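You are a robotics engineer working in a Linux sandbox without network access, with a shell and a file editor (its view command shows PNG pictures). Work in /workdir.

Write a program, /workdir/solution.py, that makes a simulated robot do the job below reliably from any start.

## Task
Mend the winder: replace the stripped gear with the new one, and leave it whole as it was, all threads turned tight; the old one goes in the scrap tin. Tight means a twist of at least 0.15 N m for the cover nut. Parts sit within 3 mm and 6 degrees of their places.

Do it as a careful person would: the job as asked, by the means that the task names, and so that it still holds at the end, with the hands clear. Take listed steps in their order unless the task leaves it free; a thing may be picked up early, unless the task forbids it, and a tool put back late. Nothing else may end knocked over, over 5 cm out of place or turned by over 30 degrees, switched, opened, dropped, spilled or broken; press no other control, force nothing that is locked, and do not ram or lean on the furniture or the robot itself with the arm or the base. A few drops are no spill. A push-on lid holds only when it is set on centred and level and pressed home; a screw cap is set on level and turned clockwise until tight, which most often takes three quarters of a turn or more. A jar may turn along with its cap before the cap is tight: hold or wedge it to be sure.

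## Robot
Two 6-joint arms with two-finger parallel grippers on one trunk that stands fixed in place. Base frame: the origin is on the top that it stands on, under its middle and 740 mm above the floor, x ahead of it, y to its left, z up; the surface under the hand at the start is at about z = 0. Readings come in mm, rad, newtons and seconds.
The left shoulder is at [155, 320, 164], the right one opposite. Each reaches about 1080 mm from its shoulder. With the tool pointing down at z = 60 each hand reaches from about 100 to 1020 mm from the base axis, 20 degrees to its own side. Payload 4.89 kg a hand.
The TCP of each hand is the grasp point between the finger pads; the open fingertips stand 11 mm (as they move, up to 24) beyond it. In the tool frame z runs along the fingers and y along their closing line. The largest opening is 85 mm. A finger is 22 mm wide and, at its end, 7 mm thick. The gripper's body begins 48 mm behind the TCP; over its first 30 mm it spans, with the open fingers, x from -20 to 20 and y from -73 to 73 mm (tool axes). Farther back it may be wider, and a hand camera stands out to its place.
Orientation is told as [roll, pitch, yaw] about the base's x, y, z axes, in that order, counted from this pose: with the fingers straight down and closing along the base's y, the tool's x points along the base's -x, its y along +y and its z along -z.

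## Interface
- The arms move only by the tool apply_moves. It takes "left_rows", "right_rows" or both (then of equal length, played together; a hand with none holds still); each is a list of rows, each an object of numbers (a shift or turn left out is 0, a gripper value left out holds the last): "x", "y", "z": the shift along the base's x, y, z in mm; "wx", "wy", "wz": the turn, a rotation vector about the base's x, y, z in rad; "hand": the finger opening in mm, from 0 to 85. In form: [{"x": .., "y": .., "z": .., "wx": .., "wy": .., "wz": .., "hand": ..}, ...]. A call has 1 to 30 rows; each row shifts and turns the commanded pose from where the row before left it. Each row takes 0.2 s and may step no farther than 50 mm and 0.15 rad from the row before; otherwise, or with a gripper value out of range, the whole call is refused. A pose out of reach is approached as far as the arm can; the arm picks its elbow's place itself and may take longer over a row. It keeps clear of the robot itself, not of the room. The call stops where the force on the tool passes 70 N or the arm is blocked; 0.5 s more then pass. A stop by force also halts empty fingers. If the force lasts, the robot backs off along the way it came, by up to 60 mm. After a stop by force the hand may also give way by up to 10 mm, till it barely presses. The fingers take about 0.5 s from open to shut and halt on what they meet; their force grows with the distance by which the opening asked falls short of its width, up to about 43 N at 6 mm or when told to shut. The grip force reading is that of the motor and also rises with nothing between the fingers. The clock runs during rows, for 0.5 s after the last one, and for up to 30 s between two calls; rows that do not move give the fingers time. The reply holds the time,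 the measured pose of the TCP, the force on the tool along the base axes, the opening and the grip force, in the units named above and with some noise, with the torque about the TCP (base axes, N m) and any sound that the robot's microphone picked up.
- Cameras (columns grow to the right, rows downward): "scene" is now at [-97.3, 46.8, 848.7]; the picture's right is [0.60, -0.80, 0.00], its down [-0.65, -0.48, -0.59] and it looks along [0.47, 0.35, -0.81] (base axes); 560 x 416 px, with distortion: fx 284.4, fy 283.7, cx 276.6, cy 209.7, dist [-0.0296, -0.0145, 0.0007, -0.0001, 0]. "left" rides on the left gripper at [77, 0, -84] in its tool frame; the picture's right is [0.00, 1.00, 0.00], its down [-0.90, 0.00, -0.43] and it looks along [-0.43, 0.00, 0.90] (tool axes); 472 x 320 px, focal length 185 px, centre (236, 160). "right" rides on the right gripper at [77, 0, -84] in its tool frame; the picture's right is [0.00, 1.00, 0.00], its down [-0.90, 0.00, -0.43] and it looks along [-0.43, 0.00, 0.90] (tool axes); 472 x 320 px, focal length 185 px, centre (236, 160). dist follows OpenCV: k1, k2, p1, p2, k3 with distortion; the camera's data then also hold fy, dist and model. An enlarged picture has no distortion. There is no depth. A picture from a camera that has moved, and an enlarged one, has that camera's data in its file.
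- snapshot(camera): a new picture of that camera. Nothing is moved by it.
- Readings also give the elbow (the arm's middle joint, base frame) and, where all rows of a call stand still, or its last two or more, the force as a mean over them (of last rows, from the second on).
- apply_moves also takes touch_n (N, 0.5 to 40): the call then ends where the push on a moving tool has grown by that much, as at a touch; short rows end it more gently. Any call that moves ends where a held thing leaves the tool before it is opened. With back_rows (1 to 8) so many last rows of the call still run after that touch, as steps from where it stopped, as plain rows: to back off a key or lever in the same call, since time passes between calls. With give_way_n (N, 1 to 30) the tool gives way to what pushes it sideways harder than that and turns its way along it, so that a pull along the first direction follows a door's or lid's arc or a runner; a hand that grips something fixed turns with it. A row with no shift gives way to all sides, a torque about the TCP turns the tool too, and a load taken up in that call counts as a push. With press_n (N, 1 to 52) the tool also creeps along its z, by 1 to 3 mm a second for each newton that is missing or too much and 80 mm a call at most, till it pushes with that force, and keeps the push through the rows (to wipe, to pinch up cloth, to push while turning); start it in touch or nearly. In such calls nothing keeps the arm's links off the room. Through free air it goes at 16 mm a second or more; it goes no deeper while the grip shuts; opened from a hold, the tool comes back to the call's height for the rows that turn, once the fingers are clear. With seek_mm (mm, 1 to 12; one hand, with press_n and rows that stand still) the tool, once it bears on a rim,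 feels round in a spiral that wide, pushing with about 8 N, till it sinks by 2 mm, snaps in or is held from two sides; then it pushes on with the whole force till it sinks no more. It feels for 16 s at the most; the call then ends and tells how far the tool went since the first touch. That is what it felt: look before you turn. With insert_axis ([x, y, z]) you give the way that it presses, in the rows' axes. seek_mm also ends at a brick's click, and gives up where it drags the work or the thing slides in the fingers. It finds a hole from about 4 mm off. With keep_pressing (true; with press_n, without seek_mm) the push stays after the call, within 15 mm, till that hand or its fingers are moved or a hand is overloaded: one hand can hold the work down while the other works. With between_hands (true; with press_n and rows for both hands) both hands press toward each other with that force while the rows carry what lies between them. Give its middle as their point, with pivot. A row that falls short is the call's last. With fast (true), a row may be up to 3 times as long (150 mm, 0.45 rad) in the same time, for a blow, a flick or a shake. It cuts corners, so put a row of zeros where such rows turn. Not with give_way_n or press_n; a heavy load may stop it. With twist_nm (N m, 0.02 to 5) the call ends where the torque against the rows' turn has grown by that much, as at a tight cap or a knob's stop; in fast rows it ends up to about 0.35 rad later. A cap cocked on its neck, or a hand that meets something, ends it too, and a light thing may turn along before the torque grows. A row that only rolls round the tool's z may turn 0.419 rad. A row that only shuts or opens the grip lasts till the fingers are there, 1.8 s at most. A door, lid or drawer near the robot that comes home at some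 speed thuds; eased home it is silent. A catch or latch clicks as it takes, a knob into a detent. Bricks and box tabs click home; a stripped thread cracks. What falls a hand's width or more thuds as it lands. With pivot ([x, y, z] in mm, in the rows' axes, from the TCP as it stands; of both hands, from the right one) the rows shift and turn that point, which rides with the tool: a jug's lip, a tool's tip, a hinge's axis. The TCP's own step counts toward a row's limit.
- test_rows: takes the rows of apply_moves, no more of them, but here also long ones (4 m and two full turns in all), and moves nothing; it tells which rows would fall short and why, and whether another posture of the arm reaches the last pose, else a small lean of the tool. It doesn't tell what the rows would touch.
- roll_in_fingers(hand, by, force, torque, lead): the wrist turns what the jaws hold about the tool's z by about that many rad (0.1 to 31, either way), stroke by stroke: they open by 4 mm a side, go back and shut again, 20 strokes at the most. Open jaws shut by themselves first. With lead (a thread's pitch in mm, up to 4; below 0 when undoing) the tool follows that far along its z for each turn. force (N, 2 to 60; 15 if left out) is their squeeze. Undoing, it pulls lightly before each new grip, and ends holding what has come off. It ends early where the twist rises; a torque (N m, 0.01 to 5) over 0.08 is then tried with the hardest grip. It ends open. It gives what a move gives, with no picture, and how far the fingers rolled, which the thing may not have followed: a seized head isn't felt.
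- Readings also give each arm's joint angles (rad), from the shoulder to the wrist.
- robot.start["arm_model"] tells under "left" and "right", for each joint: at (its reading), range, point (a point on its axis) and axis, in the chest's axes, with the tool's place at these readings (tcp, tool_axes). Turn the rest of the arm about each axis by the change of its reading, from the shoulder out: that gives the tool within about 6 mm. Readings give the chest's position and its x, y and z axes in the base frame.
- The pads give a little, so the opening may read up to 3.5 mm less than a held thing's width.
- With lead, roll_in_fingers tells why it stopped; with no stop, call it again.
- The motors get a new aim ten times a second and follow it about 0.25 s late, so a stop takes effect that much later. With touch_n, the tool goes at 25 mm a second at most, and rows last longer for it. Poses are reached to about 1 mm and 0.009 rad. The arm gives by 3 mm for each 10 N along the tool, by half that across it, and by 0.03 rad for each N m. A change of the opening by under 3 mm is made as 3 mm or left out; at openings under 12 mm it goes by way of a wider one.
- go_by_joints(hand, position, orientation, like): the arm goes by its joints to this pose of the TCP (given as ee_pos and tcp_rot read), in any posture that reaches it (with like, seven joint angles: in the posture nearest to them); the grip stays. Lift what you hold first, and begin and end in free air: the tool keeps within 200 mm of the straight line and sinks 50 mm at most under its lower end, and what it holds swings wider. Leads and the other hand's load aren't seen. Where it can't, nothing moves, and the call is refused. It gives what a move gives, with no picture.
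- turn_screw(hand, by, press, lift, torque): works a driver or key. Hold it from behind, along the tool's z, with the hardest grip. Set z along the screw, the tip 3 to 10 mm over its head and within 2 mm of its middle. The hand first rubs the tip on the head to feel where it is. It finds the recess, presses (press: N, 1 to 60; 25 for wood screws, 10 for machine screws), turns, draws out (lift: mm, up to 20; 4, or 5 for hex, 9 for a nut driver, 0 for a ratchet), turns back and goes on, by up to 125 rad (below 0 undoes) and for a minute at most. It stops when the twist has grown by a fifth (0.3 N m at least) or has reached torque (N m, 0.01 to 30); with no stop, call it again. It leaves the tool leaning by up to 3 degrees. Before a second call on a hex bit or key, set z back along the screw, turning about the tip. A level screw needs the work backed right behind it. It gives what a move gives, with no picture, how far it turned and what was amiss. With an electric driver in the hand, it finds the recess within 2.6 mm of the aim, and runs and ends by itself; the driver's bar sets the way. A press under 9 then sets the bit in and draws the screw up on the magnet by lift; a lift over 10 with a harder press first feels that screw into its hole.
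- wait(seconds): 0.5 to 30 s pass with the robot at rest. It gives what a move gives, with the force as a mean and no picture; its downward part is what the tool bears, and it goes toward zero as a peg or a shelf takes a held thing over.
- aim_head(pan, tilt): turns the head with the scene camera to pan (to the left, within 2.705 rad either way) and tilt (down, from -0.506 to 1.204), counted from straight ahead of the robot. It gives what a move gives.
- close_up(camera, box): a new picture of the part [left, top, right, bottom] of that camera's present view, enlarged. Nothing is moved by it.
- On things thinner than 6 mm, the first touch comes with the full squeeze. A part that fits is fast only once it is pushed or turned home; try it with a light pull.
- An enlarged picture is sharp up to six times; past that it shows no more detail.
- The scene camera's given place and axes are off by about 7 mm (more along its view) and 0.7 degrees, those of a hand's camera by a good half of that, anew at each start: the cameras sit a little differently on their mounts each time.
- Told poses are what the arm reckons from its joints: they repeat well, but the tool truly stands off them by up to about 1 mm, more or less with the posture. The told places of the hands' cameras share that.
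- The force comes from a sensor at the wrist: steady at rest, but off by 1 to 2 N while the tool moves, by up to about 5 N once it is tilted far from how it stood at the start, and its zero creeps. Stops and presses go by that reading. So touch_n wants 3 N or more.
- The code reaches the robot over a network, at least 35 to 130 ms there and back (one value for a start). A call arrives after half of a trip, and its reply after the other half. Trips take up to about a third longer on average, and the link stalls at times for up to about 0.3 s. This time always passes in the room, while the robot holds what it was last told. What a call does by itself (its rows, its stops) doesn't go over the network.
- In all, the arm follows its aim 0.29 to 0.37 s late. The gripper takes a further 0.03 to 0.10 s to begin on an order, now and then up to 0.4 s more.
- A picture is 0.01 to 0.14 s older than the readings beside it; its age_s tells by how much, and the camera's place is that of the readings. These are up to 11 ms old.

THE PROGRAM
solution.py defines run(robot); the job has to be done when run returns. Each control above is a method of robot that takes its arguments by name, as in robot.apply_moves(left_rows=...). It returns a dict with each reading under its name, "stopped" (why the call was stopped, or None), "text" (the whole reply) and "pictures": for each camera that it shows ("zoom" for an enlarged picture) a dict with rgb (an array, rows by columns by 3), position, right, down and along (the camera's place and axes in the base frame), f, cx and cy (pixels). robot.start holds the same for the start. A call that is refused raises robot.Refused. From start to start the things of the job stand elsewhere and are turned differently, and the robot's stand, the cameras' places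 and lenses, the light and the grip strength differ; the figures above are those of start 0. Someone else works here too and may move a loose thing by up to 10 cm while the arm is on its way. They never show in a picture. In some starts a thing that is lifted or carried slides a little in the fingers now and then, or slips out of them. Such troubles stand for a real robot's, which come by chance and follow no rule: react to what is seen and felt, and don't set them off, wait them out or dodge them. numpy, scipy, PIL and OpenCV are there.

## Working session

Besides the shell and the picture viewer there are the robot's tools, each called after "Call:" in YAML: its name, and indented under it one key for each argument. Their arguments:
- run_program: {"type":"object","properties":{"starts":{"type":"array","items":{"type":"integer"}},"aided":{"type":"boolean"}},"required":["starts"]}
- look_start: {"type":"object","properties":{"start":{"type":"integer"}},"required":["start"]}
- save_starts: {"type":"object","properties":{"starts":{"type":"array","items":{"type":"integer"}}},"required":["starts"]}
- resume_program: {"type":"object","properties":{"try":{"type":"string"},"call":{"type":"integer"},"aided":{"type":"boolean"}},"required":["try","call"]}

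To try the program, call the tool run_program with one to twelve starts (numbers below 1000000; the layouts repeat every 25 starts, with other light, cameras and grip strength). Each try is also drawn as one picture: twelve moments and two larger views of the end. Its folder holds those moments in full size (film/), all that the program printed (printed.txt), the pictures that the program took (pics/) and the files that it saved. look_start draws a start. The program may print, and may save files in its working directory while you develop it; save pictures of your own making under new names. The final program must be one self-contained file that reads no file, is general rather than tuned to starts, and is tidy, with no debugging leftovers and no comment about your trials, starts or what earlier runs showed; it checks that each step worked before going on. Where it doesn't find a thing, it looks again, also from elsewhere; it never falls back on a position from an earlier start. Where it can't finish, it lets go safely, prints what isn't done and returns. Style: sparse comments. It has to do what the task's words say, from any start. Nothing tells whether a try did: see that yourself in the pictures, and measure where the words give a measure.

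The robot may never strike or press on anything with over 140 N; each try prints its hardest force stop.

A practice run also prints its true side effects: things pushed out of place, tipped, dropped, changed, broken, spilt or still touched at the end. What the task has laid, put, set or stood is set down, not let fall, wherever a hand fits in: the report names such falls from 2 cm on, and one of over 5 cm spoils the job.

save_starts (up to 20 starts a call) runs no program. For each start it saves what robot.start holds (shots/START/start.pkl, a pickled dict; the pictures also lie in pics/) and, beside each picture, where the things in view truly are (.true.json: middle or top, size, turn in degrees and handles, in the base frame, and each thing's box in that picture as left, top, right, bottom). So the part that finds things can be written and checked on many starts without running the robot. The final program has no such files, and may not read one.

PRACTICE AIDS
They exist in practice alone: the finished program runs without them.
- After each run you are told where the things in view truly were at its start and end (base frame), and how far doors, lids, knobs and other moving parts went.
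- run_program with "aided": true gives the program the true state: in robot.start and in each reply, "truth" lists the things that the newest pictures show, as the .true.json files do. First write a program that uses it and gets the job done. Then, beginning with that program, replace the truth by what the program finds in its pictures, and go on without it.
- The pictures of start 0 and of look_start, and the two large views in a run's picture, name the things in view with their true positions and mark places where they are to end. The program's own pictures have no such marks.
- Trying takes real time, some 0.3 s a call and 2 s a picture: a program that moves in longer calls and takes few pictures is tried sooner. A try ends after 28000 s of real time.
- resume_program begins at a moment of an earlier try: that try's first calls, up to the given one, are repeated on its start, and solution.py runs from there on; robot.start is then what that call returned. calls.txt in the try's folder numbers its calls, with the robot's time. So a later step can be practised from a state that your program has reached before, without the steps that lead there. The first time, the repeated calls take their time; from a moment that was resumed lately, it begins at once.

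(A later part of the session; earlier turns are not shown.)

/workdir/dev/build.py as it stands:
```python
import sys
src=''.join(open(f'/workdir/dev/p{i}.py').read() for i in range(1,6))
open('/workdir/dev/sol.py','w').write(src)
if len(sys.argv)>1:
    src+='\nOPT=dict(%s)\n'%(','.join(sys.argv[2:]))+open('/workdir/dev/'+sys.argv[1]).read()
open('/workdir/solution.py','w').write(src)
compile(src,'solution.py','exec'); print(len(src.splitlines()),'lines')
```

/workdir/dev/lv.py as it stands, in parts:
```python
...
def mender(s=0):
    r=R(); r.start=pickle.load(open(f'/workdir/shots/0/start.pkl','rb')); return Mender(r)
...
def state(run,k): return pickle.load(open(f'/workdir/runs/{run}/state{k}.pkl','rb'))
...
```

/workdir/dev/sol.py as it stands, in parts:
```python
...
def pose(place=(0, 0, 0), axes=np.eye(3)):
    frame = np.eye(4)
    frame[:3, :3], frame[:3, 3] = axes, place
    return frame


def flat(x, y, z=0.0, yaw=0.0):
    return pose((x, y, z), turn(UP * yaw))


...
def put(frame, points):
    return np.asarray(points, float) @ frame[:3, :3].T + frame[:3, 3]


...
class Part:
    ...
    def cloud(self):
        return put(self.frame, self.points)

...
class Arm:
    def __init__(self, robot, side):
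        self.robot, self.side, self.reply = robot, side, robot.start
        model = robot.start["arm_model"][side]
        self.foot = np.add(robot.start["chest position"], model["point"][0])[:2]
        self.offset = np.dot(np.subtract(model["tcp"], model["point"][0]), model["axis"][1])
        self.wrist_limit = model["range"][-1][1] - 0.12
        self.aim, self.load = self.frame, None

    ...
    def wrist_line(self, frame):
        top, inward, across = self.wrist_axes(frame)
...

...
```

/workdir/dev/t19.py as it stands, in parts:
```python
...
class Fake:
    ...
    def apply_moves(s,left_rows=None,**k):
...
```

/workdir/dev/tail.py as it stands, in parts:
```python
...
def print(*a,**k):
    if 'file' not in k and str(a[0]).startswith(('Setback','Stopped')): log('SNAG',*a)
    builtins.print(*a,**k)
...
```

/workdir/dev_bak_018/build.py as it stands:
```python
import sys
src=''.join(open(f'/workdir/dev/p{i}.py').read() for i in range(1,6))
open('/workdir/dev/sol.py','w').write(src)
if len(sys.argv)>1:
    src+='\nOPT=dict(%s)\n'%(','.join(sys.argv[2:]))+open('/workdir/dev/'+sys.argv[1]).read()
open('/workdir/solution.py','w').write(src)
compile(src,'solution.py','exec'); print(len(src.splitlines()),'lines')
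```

```bash
cd /workdir/dev; grep -h "hardest press" ../runs/*/printed.txt ../runs/*/log.txt | wc -l; python3 - <<'E'
from lv import *
m=mender(); s=state('022_start73',1)
w=flat(310,250); cloud=put(w,m.winder.points); tin=put(flat(388,562),m.tin.points)
for p,r in (((426.9,114.6,47.8),(-0.005,0.752,2.112)),((431.8,110.8,44),(0.003,0.749,2.117))):
    f=pose(p,Rotation.from_euler('xyz',r).as_matrix()); L=m.hand.wrist_line(f)
    d,i=cKDTree(cloud).query(L); print(np.c_[L,d,cloud[i]].round(0))
am=m.robot.start['arm_model']['left']; print(np.round(am['point']),np.round(am['axis'],2),am['tcp'],m.hand.offset)
E
grep "c9[234] \|c11[678] " ../runs/022_start73/log.txt | grep -c test; ls ../runs/022_start73/film
```

```text
306
[[319. 258. 212. 140. 312. 354. 111.]
 [297. 260. 200. 130. 312. 354. 111.]
 [276. 262. 187. 125. 303. 358. 111.]
 [253. 255. 175. 118. 258. 254.  57.]
 [257. 295. 175. 101. 303. 358. 111.]
 [261. 329. 175.  82. 303. 358. 111.]
 [265. 364. 175.  75. 303. 358. 111.]
 [268. 399. 175.  81. 309. 369. 111.]]
[[325. 254. 209. 141. 312. 354. 111.]
 [304. 257. 197. 130. 312. 354. 111.]
 [282. 259. 184. 124. 306. 286.  66.]
 [259. 252. 172. 115. 258. 254.  57.]
 [264. 292. 172.  98. 303. 358. 111.]
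 [268. 327. 172.  77. 303. 358. 111.]
 [272. 361. 172.  68. 303. 358. 111.]
 [276. 396. 172.  74. 309. 369. 111.]]
[[ 60. 420.   0.]
 [155. 320.   0.]
 [155. 320.   0.]
 [ -7. 347. 413.]
 [277. 615. 449.]
 [364. 523. 449.]
 [437. 592. 349.]] [[ 0.    0.   -1.  ]
 [-0.69  0.73  0.  ]
 [ 0.    0.    0.  ]
 [-0.69  0.73  0.  ]
 [ 0.69 -0.73  0.  ]
 [ 0.73  0.69  0.  ]
 [-0.   -0.    1.  ]] [436.8, 591.7, 206.9] -133.97751
0
00_0s.png
01_40s.png
02_68s.png
03_112s.png
04_148s.png
05_209s.png
06_271s.png
07_387s.png
08_482s.png
09_664s.png
10_778s.png
11_867s.png
```

```bash
cd /workdir; cat > solution.py <<'E'
import cv2, numpy as np
def run(robot):
    r = robot.apply_moves(left_rows=[{"z": -3.9}] * 11, touch_n=5)
    print(r["stopped"], r["left_ee_pos"], r["left_elbow"], r["left_joint angles"])
    r = robot.apply_moves(left_rows=[{"z": -1.5}] * 10, touch_n=5)
    print(r["stopped"], r["left_ee_pos"], r["left_elbow"], r["left_joint angles"])
    robot.aim_head(pan=0.8, tilt=1.1)
    p = robot.close_up(camera="scene", box=[140, 100, 420, 308])["pictures"]["zoom"]
    cv2.imwrite("z.png", p["rgb"][:, :, ::-1])
E
```

```text
(no output)
```

Call:
resume_program:
  try: "runs/022_start73"
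  call: 93

```text
start 73: the program ran to its end; ended at 141 s after 4 calls; force stops 0; side effects: winder base is still touched; picture: runs/023_start73/film.png
truly, at the start (base frame, mm): crank wheel middle [310.0, 170.0, 46.0], turned -90.0 degrees; gear middle [176.0, 161.0, 11.0], turned -150.0 degrees; gear cover middle [310.0, 267.0, 55.0], turned -90.0 degrees; cover nut middle [256.0, 250.0, 58.0], turned -90.0 degrees; cover nut middle [364.0, 250.0, 58.0], turned -90.0 degrees; winding core middle [310.0, 290.0, 91.0], turned -90.0 degrees; stripped gear middle [310.0, 250.0, 31.0], turned -90.0 degrees; scrap tin top [388.0, 562.0, 4.0], turned -79.0 degrees; scrap tin middle [388.0, 562.0, 12.0], turned -79.0 degrees; leaflet middle [628.0, 195.0, 133.0], turned -96.0 degrees; practice yarn middle [690.0, 600.0, 44.0], turned -76.0 degrees; ball winder middle [310.0, 235.0, 55.0], turned -90.0 degrees
truly, at the end (base frame, mm): crank wheel middle [310.0, 170.0, 46.0], turned -90.0 degrees; gear middle [176.0, 161.0, 11.0], turned -150.0 degrees; gear cover middle [310.0, 267.0, 55.0], turned -90.0 degrees; cover nut middle [256.0, 250.0, 58.0], turned -90.0 degrees; cover nut middle [364.0, 250.0, 58.0], turned -90.0 degrees; winding core middle [438.0, 101.0, 21.0], turned -116.0 degrees; stripped gear middle [310.0, 250.0, 31.0], turned -90.0 degrees; scrap tin top [388.0, 562.0, 4.0], turned -79.0 degrees; ball winder middle [310.0, 235.0, 55.0], turned -90.0 degrees; leaflet middle [628.0, 195.0, 133.0], turned -96.0 degrees; spares box middle [690.0, -320.0, 60.0], turned -93.0 degrees
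None [431.5, 111.6, 51.5] [199.9, 397.0, 565.0] [0.113, 0.34, 0.0, 2.609, 3.464, 1.0, 2.384]
None [431.9, 111.2, 37.8] [226.0, 394.0, 554.0] [0.113, 0.407, 0.0, 2.609, 3.533, 1.0, 2.384]
```

```bash
cd /workdir/dev && ls && python3 build.py && wc -l ../solution.py && cat p3.py
```

```text
build.py
chk.py
dims.py
dv.py
e1.py
e2.py
e3.py
e4.py
e5.py
e6.py
e7.py
e8.py
ed.py
lib0.py
lib1.py
lint.py
lv.py
mo.pkl
mo2.pkl
mont.py
p1.py
p2.py
p3.py
p4.py
p5.py
pm.py
sol.py
t1.py
t10.py
t11.py
t12.py
t13.py
t14.py
t15.py
t16.py
t17.py
t18.py
t19.py
t2.py
t20.py
t21.py
t3.py
t4.py
t5.py
t6.py
t7.py
t8.py
t9.py
tail.py
tail_drop.py
v2.py
vcore.py
1666 lines
1666 ../solution.py


# The arms; a hand's frame is upright when its fingers point down, with the camera on its -x side

FLIP = pose(axes=DOWN)
STILL = {"z": 0.0}


class Snag(Exception):
    """A step did not work out."""


class Missing(Snag):
    """A part was looked for everywhere in vain."""


def raised(frame, by):
    return pose(frame[:3, 3] + UP * by, frame[:3, :3])


def lean_of(frame):
    axis = np.cross(UP, frame[:3, 2])
    return axis * tilt_of(frame) / max(np.linalg.norm(axis), 1e-9)


def wrapped(angle):
    return (angle + math.pi) % (2 * math.pi) - math.pi


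def row(a, b):
    spin = Rotation.from_matrix(b[:3, :3] @ a[:3, :3].T).as_rotvec()
    return dict(zip(("x", "y", "z", "wx", "wy", "wz"), map(float, np.r_[b[:3, 3] - a[:3, 3], spin])))


def rows_along(frames):
    return [row(a, b) for a, b in zip(frames, frames[1:])]


WRIST_RADIUS = 48.0
HAND_BODY = [drum(42, -150, -75), drum(50, -290, -150), brick((30, 98), (-23, 23), (-125, -74))]


@functools.lru_cache(maxsize=None)
def hand_points(gap):
    return np.vstack([skin(finger_blocks(gap), 7.0), skin(HAND_BODY, 13.0)]) @ DOWN


@functools.lru_cache(maxsize=None)
def hand_faces(gap):
    return [np.unique(ConvexHull(block @ DOWN).equations.round(4), axis=0) for block in finger_blocks(gap) + HAND_BODY]


def outside_hand(points, gap):
    """How far at least the points (in the hand's frame) lie outside the hand; below 0 if one is within."""
    return min((points @ faces[:, :3].T + faces[:, 3]).max(1).min(initial=99) for faces in hand_faces(gap))


class Arm:
    def __init__(self, robot, side):
        self.robot, self.side, self.reply = robot, side, robot.start
        model = robot.start["arm_model"][side]
        self.foot = np.add(robot.start["chest position"], model["point"][0])[:2]
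        self.offset = np.dot(np.subtract(model["tcp"], model["point"][0]), model["axis"][1])
        self.wrist_limit = model["range"][-1][1] - 0.12
        self.aim, self.load = self.frame, None

    def read(self, key):
        return np.array(self.reply[f"{self.side}_{key}"], float)

    @property
    def frame(self):
        return pose(self.read("ee_pos"), Rotation.from_euler("xyz", self.read("tcp_rot")).as_matrix())

    @property
    def gap(self):
        return float(self.read("finger_gap"))

    @property
    def wrist(self):
        return self.read("joint angles")[-1]

    def wrist_axes(self, frame):
        """The top of the wrist at this pose, and the directions of its two links."""
        top = put(frame, UP * 242)
        x, y = top[:2] - self.foot
        swing = math.atan2(y, x) - math.asin(np.clip(self.offset / math.hypot(x, y), -1, 1))
        across = np.array([-math.sin(swing), math.cos(swing), 0.0])
        inward = np.cross(frame[:3, 2], across)
        return top, inward / np.linalg.norm(inward), -np.sign(self.offset) * across

    def wrist_line(self, frame):
        top, inward, across = self.wrist_axes(frame)
        stations = [(25, 0), (50, 0), (75, 0), (100, -10), (100, 30), (100, 65), (100, 100), (100, 135)]
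        return top + np.dot(stations, [inward, across])

    def wrist_at(self, frame):
        """The wrist's reading at this pose, give or take whole turns."""
        def angle(at):
            x, y, _ = self.wrist_axes(at)[1] @ at[:3, :3]
            return math.atan2(y, -x)
        return wrapped(self.wrist + angle(frame) - angle(self.frame))

    def between(self, a, b, step=48.0, angle=0.145):
        """Poses after a up to b, turning the way round that the wrist allows."""
        spin = wrapped(yaw_of(b) - yaw_of(a))
        spin += 2 * math.pi * round((self.wrist_at(b) - self.wrist_at(a) - spin) / (2 * math.pi))
        lean, bend = lean_of(a), lean_of(b) - lean_of(a)
        n = max(1, math.ceil(apart(a, b) / step), math.ceil((abs(spin) + np.linalg.norm(bend)) / angle))
        return [pose(a[:3, 3] + t * (b - a)[:3, 3], turn(lean + t * bend) @ turn(UP * (yaw_of(a) + t * spin)))
                for t in np.arange(1, n + 1) / n]

    def path(self, stops, step=48.0, angle=0.145):
        frames = [self.aim]
        for stop in stops:
            if not np.allclose(stop, frames[-1], atol=1e-4):
                frames += self.between(frames[-1], stop, step, angle)
        return frames

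    def can_reach(self, stops):
        rows = rows_along(self.path(stops, 150.0, 0.6))
        if any(abs(self.wrist_at(stop)) > self.wrist_limit + 0.04 for stop in stops) or len(rows) > 30:
            return False
        try:
            return "every row is in reach" in self.robot.test_rows(**{self.side + "_rows": rows or [STILL]})["text"]
        except self.robot.Refused:
            return False

    def play(self, rows, free=True, **options):
        """Plays rows; tells whether they were stopped. `free` says that the hand touches nothing fixed."""
        for start in range(0, len(rows), 30):
            chunk = rows[start:start + 30]
            if self.follow(self.robot.apply_moves(**{self.side + "_rows": chunk}, **options), chunk, free):
                return True
        return False

    def follow(self, reply, rows, free):
        """Keeps track of the commanded pose, which the rows count from."""
        self.reply = reply
        for r in rows:
            shift, spin = [r.get(k, 0) for k in "xyz"], [r.get(k, 0) for k in ("wx", "wy", "wz")]
            self.aim = pose(self.aim[:3, 3] + shift, turn(spin) @ self.aim[:3, :3])
        error = np.array(list(row(self.aim, self.frame).values()))
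        astray = free and (np.linalg.norm(error[:3]) > 3 or np.linalg.norm(error[3:]) > 0.03)
        share = 1.0 if reply["stopped"] or astray else 0.5 if free else 0.0
        self.aim = pose(self.aim[:3, 3] + share * error[:3], turn(share * error[3:]) @ self.aim[:3, :3])
        if self.load and (self.gap < 7 or "left the tool" in (reply["stopped"] or "")):
            part, self.load = self.load, None
            part.place(part.frame)
            part.lost = part.fallen = True
            raise Snag(f"the {part.name} left the fingers")
        return bool(reply["stopped"])

    def move(self, stops, opening=None, step=48.0):
        rows = rows_along(self.path(stops, min(step, 28.0) if self.load else step)) + [STILL]
        if opening is not None:
            rows[0] = dict(rows[0], hand=opening)
        if self.play(rows) or apart(self.frame, stops[-1]) > 6:
            raise Snag(f"the {self.side} arm did not get where it was sent")

    def relax(self):
        """Takes the push off whatever the hand bears on."""
        self.play([row(self.aim, self.frame), STILL], free=False)

    def lift(self, by, step=25.0):
        self.move([raised(self.aim, by)], step=step)

    def settle(self, goal, within=0.9):
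        """Takes up what is left of the way by the measured pose."""
        for _ in range(3):
            error = row(self.frame, goal)
            askew = np.linalg.norm([error[k] for k in ("wx", "wy", "wz")])
            if apart(self.frame, goal) > 8 or askew > 0.1:
                self.move([goal], step=25.0)
            elif askew > 0.014:
                self.play([error, STILL])
            elif math.hypot(error["x"], error["y"]) > within or abs(error["z"]) > 2:
                self.play([{k: error[k] for k in "xyz"}, STILL])
            else:
                return

    def feel(self, rise, force=4.0, free=True):
        """Goes straight up or down till it meets something; tells whether it did."""
        n = math.ceil(abs(rise) / 4)
        return self.play([{"z": rise / n}] * n, free, touch_n=force)

    def push(self, force, steps, step):
        """Pushes down by steps, giving way sideways, up to this force; tells whether something snapped in."""
        for _ in range(steps):
            fx, fy, fz = self.read("force")
            if fz > force or "snap" in self.reply["text"]:
                break
            self.play([{"x": 0.12 * fx, "y": 0.12 * fy, "z": -step}, STILL], free=False)
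        snapped = "snap" in self.reply["text"]
        self.relax()
        return snapped

    def grip(self, opening):
        self.play([{"hand": opening}], free=False)
```

```bash
cd /workdir/dev && cat p4.py
```

```text
# Looking and getting about

SAFE_HEIGHT = 340.0
HELPER_REST = flat(380, -340, SAFE_HEIGHT)
LOOKOUTS = ((300, 200, 0.0), (260, 60, QUARTER), (340, 0, 0.0), (400, 420, 0.0), (330, 300, -QUARTER))
COARSE, FINE, CLOSE = (8, 6, 4, 3, 2, 1.5), (5, 3, 2, 1.3, 1.2), (1.8, 1.5, 1.2, 1.2)


class Bench:
    def __init__(self, robot):
        self.robot = robot
        self.hand, self.helper = Arm(robot, "left"), Arm(robot, "right")
        self.mount, self.gain, self.table, self.dice = np.zeros(6), 1.0, None, np.random.default_rng(0)
        self.camera = View(robot.start["pictures"]["left"], self.mount, self.hand.frame @ FLIP, self.hand.gap)
        self.eye = np.linalg.inv(self.hand.frame) @ self.camera.told
        self.winder, self.tin = Part("winder", WINDER), Part("scrap tin", TIN)
        self.old = OldGear("stripped gear", OLD_GEAR, flat(0, 0, 20))
        self.new = NewGear("new gear", NEW_GEAR, flat(0, 0, 20))
        self.cover, self.core = Cover("cover", COVER, flat(0, 0, 43)), Core("core", CORE, flat(0, 40, 52))
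        self.nuts = [Nut("nut", NUT, flat(x, 0, 48)) for x in (STUD_X, -STUD_X)]
        self.parts = [self.winder, self.tin, self.old, self.new, self.cover, *self.nuts, self.core]

    def known(self, *but):
        return [part for part in self.parts if part.local is not None and not part.lost and part not in but]

    def look(self, points=None):
        """A picture from the left hand, enlarged on the points if some are given."""
        zoom = 1.0
        if points is not None:
            q = put(np.linalg.inv(self.hand.frame @ self.eye), points)
            uv = q[:, :2] / np.maximum(q[:, 2:], 20) * self.camera.f + self.camera.centre
            size = np.array(self.camera.rgb.shape[1::-1], float)
            zoom = min(5.0, *(size / (np.ptp(uv, axis=0) + 34)))
        if zoom < 1.2:
            picture = self.robot.snapshot(camera="left")["pictures"]["left"]
        else:
            half = size / zoom / 2
            middle = np.clip((uv.min(0) + uv.max(0)) / 2, half + 0.01, size - half - 0.01)
            box = np.r_[middle - half, middle + half].tolist()
            picture = self.robot.close_up(camera="left", box=box)["pictures"]["zoom"]
        tool = camera_frame(picture) @ np.linalg.inv(self.eye) @ FLIP
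        return View(picture, self.mount, tool, self.hand.gap, self.gain)

    def setting(self, part):
        """The part's shape with what rides on it, and the blocks of everything else."""
        riders = [other for other in self.known() if other.on is part]
        blocks = part.form.blocks + [put(other.local, block) for other in riders for block in other.form.blocks]
        return Shape(part.form.edges, blocks), [block for other in self.known(part, *riders) for block in other.blocks]

    def spread(self, part, depth=0.0):
        return [8, 8, depth, depth / 500, depth / 500, 0.3 if part in self.nuts or not part.round else 0]

    def seated(self, part):
        return part.on is self.winder

    def in_tin(self, part):
        x, y, z = put(np.linalg.inv(self.tin.frame) @ part.frame, part.middle)
        return abs(x) < 45 and abs(y) < 35 and z < 20 + part.height / 2

    def sight(self, part, views=None):
        """Looks whether the part is about where it is thought to be, and corrects its place."""
        if self.seated(part) and not self.sight(self.winder):
            return False
        form, others = self.setting(part)
        reaches = CLOSE if self.seated(part) and part not in self.nuts else FINE
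        frame, share, seen = fit(form, part.frame, views or [self.look(part.cloud)], self.spread(part), reaches, others)
        if share < (0.8 if part is self.winder and apart(frame, part.frame) > 1.5 else 0.55) or seen < 0.12:
            return False
        part.place(frame, part.on)
        return True

    def find(self, part, views, centre, radius, form=None, depth=0.0):
        """Searches pictures for the part standing on the table."""
        own, others = self.setting(part)
        form, best, best_mark = form or own, None, 0.5
        for view in views:
            for start in search(form, view, 0.0, centre, radius, not part.round, others):
                frame, share, seen = fit(form, start, [view], self.spread(part, depth), COARSE, others)
                around = view.project(put(frame, ring(part.radius + 14, 0, DARK)[None, :, :3]))
                shown = sample(view.roof_with(others), around, 999) < -9
                mark = share - 0.5 * np.sum(shown & (sample(view.bare, around, 0) == 0)) / max(shown.sum(), 1)
                if mark > best_mark and seen > 0.35:
                    best, best_mark = frame, mark
        if best is None:
            return False
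        part.place(flat(*best[:2, 3], 0, yaw_of(part.frame if part.round and part.local is not None else best)))
        part.lost = False
        return True

    def things(self, *but):
        return np.vstack([self.table.points, *(part.cloud for part in self.known(*but))])

    def gauge(self, arm, opening, skip=None):
        """A function that tells how far the hand and its load are from everything else at a pose."""
        things = self.things(skip, arm.load)
        tree, points = cKDTree(things), hand_points(round(opening))
        if arm.load and arm.load is not skip:
            points = np.vstack([points, put(arm.load.local, arm.load.points)])

        def clearance(frame):
            world, wrist = put(frame, points), arm.wrist_line(frame)
            distance, nearest = tree.query(world, distance_upper_bound=20)
            close = put(np.linalg.inv(frame), things[np.unique(nearest[distance < 20])])
            above = world[:, 2] - self.table.at(self.table.height, world[:, :2])
            return min(20, distance.min(), 1.5 * outside_hand(close, round(opening)), 4 * above.min(),
                       min(tree.query(wrist, distance_upper_bound=70)[0].min(), wrist[:, 2].min()) - WRIST_RADIUS)
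        return clearance

    def route(self, arm, goal, opening, then):
        """Stops of a low, clear way to the goal from which the arm can go on to `then`; None if there is none."""
        clearance, start = self.gauge(arm, opening), arm.aim
        ends = [(end, clearance(end)) for end in (start, goal)]

        def clear(frames):
            for at in frames:
                need = min(room + np.linalg.norm((at - end)[:2, 3]) / 2 + 30 * np.abs(at - end)[:3, :3].max()
                           for end, room in ends)
                if clearance(at) < min(need, 16) - 2:
                    return False
            return True

        if clear(arm.between(start, goal, 12)) and arm.can_reach([goal, *then]):
            return [goal]
        middle = (start + goal)[:2, 3] / 2 - arm.foot
        wide = arm.foot + middle * max(1.0, 340 / np.linalg.norm(middle))
        for detour, least in ((False, 0), (True, 0), (True, 170)):
            for z in np.arange(max(start[2, 3], goal[2, 3], least), SAFE_HEIGHT + 80, 12):
                up, over = raised(start, z - start[2, 3]), raised(goal, z - goal[2, 3])
                across = [up] + [pose((*wide, z), end[:3, :3]) for end in (start, goal) if detour] + [over]
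                if clear(frame for a, b in zip(across, across[1:]) for frame in arm.between(a, b, 15)):
                    descent = min(map(clearance, arm.between(over, goal, 10)))
                    if descent > min(4, ends[1][1] - 1) and arm.can_reach([*across, goal, *then]):
                        return [*across, goal]
                    break
        return None

    def approach(self, goals, rise=0.0, opening=None, skip=None, arm=None):
        """Goes to `rise` above the best of the goals that is clear and in reach; returns that pose.

        A goal is a cost, a pose and maybe a later pose that has to be possible too."""
        arm = arm or self.hand
        gap = arm.gap if opening is None else opening
        clearance, ranked = self.gauge(arm, gap, skip or arm.load), []
        for cost, *poses in goals:
            for at in poses:
                room, out = clearance(at), at[:2, 3] - arm.foot
                if room < 2 or abs(arm.wrist_at(at)) > arm.wrist_limit:
                    break
                cramped = max(0.0, (250 - np.linalg.norm(out)) / 200 - at[:2, 2] @ out / np.linalg.norm(out))
                cost += 4 * tilt_of(at) + 0.15 * abs(arm.wrist_at(at) - arm.wrist) + max(0, 15 - room) / 3 + 8 * cramped
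            else:
                ranked.append((cost, poses))
        options = (poses for _, poses in sorted(ranked, key=first)
                   if all(clearance(raised(poses[0], z)) > 2 for z in np.arange(rise, 0, -8)))
        for poses in itertools.islice(options, 40):
            stops = self.route(arm, raised(poses[0], rise), gap, poses)
            if stops:
                slack = arm.load.slack if arm.load else 0.0
                arm.move([raised(stop, slack) for stop in (arm.aim, *stops)], opening)
                if slack:
                    arm.feel(-slack)
                return poses[0]
        raise Snag("no clear way was found")

    def look_down_on(self, point, height, yaw):
        """Brings the camera over a point, at this yaw or the nearest that can be had."""
        ahead = 77 - 0.14 * (height + 84 - point[2])
        goals = [(abs(by) + more / 60, flat(*point[:2], height + more, yaw + by) @ flat(ahead, 0))
                 for by in np.arange(-3, 4) * 0.5 for more in (0, 60, 130)]
        self.approach(goals, opening=None if self.hand.load else 85)

    def look_around(self, point, height, points=None):
        """Slanting pictures of a point from up to three sides."""
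        views = []
        for bearing in (2.1, 0.0, -2.1)[::1 if self.hand.wrist > 0 else -1]:
            goals = []
            for by, z in itertools.product(np.arange(-3, 4) * 0.45, (height, height + 80)):
                eye = flat(*point[:2], z, bearing + by) @ flat(-0.55 * (z + 84 - point[2]), 0)
                behind_shoulder = max(0.0, 270 - np.linalg.norm(eye[:2, 3] - self.hand.foot))
                cost = 2 * abs(by) + (z - height) / 60 + behind_shoulder / 25
                goals += [(cost + 0.2 * abs(twist), eye @ flat(0, 0, 0, twist) @ flat(77, 0))
                          for twist in np.arange(-2, 3) * 0.6]
            with contextlib.suppress(Snag):
                self.approach(goals, opening=85)
                views.append(self.look(points))
        return views

    def look_out(self, x, y, yaw):
        self.hand.move([raised(self.hand.aim, max(0, SAFE_HEIGHT - self.hand.aim[2, 3])), flat(x, y, SAFE_HEIGHT, yaw)],
                       None if self.hand.load else 85)
        return self.look()

    def rest_helper(self):
        aim = self.helper.aim
        self.helper.move([raised(aim, max(0, SAFE_HEIGHT - aim[2, 3])), HELPER_REST])

    def survey(self):
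        """Finds the winder, learns how the camera sits from three views of it, then finds the gear and the tin."""
        self.rest_helper()
        fitted = [self.cover, *self.nuts, self.core]
        whole = joined(WINDER, fitted)
        for lookout in LOOKOUTS:
            raw = self.look_out(*lookout).rgb / self.gain
            self.gain = TABLE_COLOUR / np.maximum(np.median(raw[10:170, 90:380].reshape(-1, 3), axis=0), 10)
            views = [self.look()]
            if self.find(self.winder, views, lookout, 300, whole, 6.0):
                break
        else:
            raise Snag("the winder was not found")
        for part in [self.old, *fitted]:
            part.on, part.local = self.winder, part.seat
        self.map_table(views)
        for yaw in (QUARTER, 0, -QUARTER):
            self.look_down_on(self.cover.frame[:3, 3], 190, yaw)
            views += [self.look(), self.look(self.cover.cloud)]
        spread, reaches = [20, 20, 0, 0, 0, 0.2], (12, *COARSE, 1.2, 1.2)
        frame, share, _ = fit(whole, self.winder.frame, views, spread, reaches, mount=self.mount)
        if share < 0.7:
            self.mount[:] = 0
            raise Snag("the views of the winder did not agree")
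        self.winder.place(frame)
        wide = views[:1] + views[1::2]
        for part in (self.new, self.tin):
            if not self.find(part, wide, frame[:2, 3], 420):
                self.locate(part)
        self.map_table(wide)

    def map_table(self, views):
        blocks = [block for part in self.known() for block in part.blocks]
        self.table = Table(views, blocks, self.winder.frame[:2, 3], self.hand.foot)

    def scan(self, part):
        """Looks for the part standing on the table: from above its last place, then from the lookouts."""
        if part.local is not None:
            last = part.frame[:3, 3] * (1, 1, 0)
            for height, yaw, radius in ((170, yaw_of(self.hand.aim), 130), (240, QUARTER, 220), (240, -QUARTER, 220)):
                self.look_down_on(last, height + (part is self.winder) * 50, yaw)
                views = [self.look()]
                if self.find(part, views, last, radius):
                    self.sight(part, views)
                    return True
            if part.colour:
                return False
        return any(self.find(part, [self.look_out(*lookout)], lookout, 380) for lookout in LOOKOUTS)

    def hunt(self, part):
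        """Looks for the part lying any way up, around its last place."""
        last = put((self.winder if part.local is None else part).frame, part.middle) * (1, 1, 0)
        twins = [put(twin.frame, twin.middle) for twin in self.known(part) if twin.form is part.form]
        for shift in ((0, 0), (0, -200), (-170, 0), (0, 200), (170, 0), (40, 40)):
            centre = last + (*shift, 0)
            views, likely = self.look_around(centre, 200), []
            if len(views) < 2:
                continue
            self.sight(self.winder, views)
            others = self.setting(part)[1]
            for point in blobs(part, views, others, centre):
                mark, frame = Silhouettes(part, views, others, point).best(2)
                point = put(frame, part.middle)
                if mark > 0.3 and all(np.linalg.norm(point - other) > 18 for other in twins):
                    likely.append((mark, point))
            if any(self.examine(part, point) for _, point in sorted(likely, key=first, reverse=True)[:2]):
                return True
        return False

    def examine(self, part, point):
        """Looks closely whether the part lies at this point, and how."""
        views = self.look_around(point, point[2] + 130, point + brick(*[(-1.3 * part.span, 1.3 * part.span)] * 3))
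        others = self.setting(part)[1]
        outlines = Silhouettes(part, views, others, point)
        mark, frame = outlines.best()
        starts, lean = [frame] * (tilt_of(frame) < 0.6), 0.2
        if part in self.nuts and tilt_of(frame) < 2:
            level = outlines.rested(flat(*put(frame, part.middle)) @ pose(-part.middle))
            starts, lean = [level @ flat(0, 0, 0, by) for by in (0, 0.21, 0.42)], 0.0
        spread = [5, 5, 5 * outlines.propped, lean, lean, 0.3]
        reaches = (4, 3, 2, 2, 1.5, 1.2) if part.round else (*COARSE, 1.5, 1.2)
        form = part.standing_form or part.form
        fits = [fit(form, start, views, spread, reaches, others) for start in starts if views]
        fitted, share, _ = max(fits, key=lambda option: option[1], default=(None, 0, 0))
        if share > 0.45 and mark > 0.3:
            self.note(part, fitted)
        elif mark > (0.6 if part is self.new else 0.45):
            self.note(part, frame)
        else:
            return False
        return True

    def note(self, part, frame):
        """Takes a part that was found as on its seat, standing in the tin or on the table, or else lying awry."""
        yaw = yaw_of(part.frame if part.round and part.local is not None else frame)
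        *off, up = (np.linalg.inv(self.winder.frame) @ frame - part.seat)[:3, 3]
        part.place(frame)
        part.lost = False
        if tilt_of(frame) > 0.12:
            return
        twist = wrapped(yaw - yaw_of(self.winder.frame))
        if np.linalg.norm(off) < 2.5 and -4 < up < part.entry and (part.round or abs(twist) < 0.1):
            part.on, part.local = self.winder, raised(part.seat, up * (up > 2.5)) @ flat(0, 0, 0, twist * part.round)
        elif frame[2, 3] < 8 and self.in_tin(part):
            part.place(flat(*frame[:2, 3], 4, yaw), self.tin)
        elif frame[2, 3] < 8:
            part.place(flat(*frame[:2, 3], 0, yaw))

    def locate(self, part):
        """Finds a part that is not where it was."""
        if part.on is self.winder:
            self.locate(self.winder)
            found = not part.lost and self.sight(part)
        else:
            found = not part.lost and self.scan(part)
        if not found and not (part.colour and self.hunt(part)):
            raise Missing(f"the {part.name} was not found")
```

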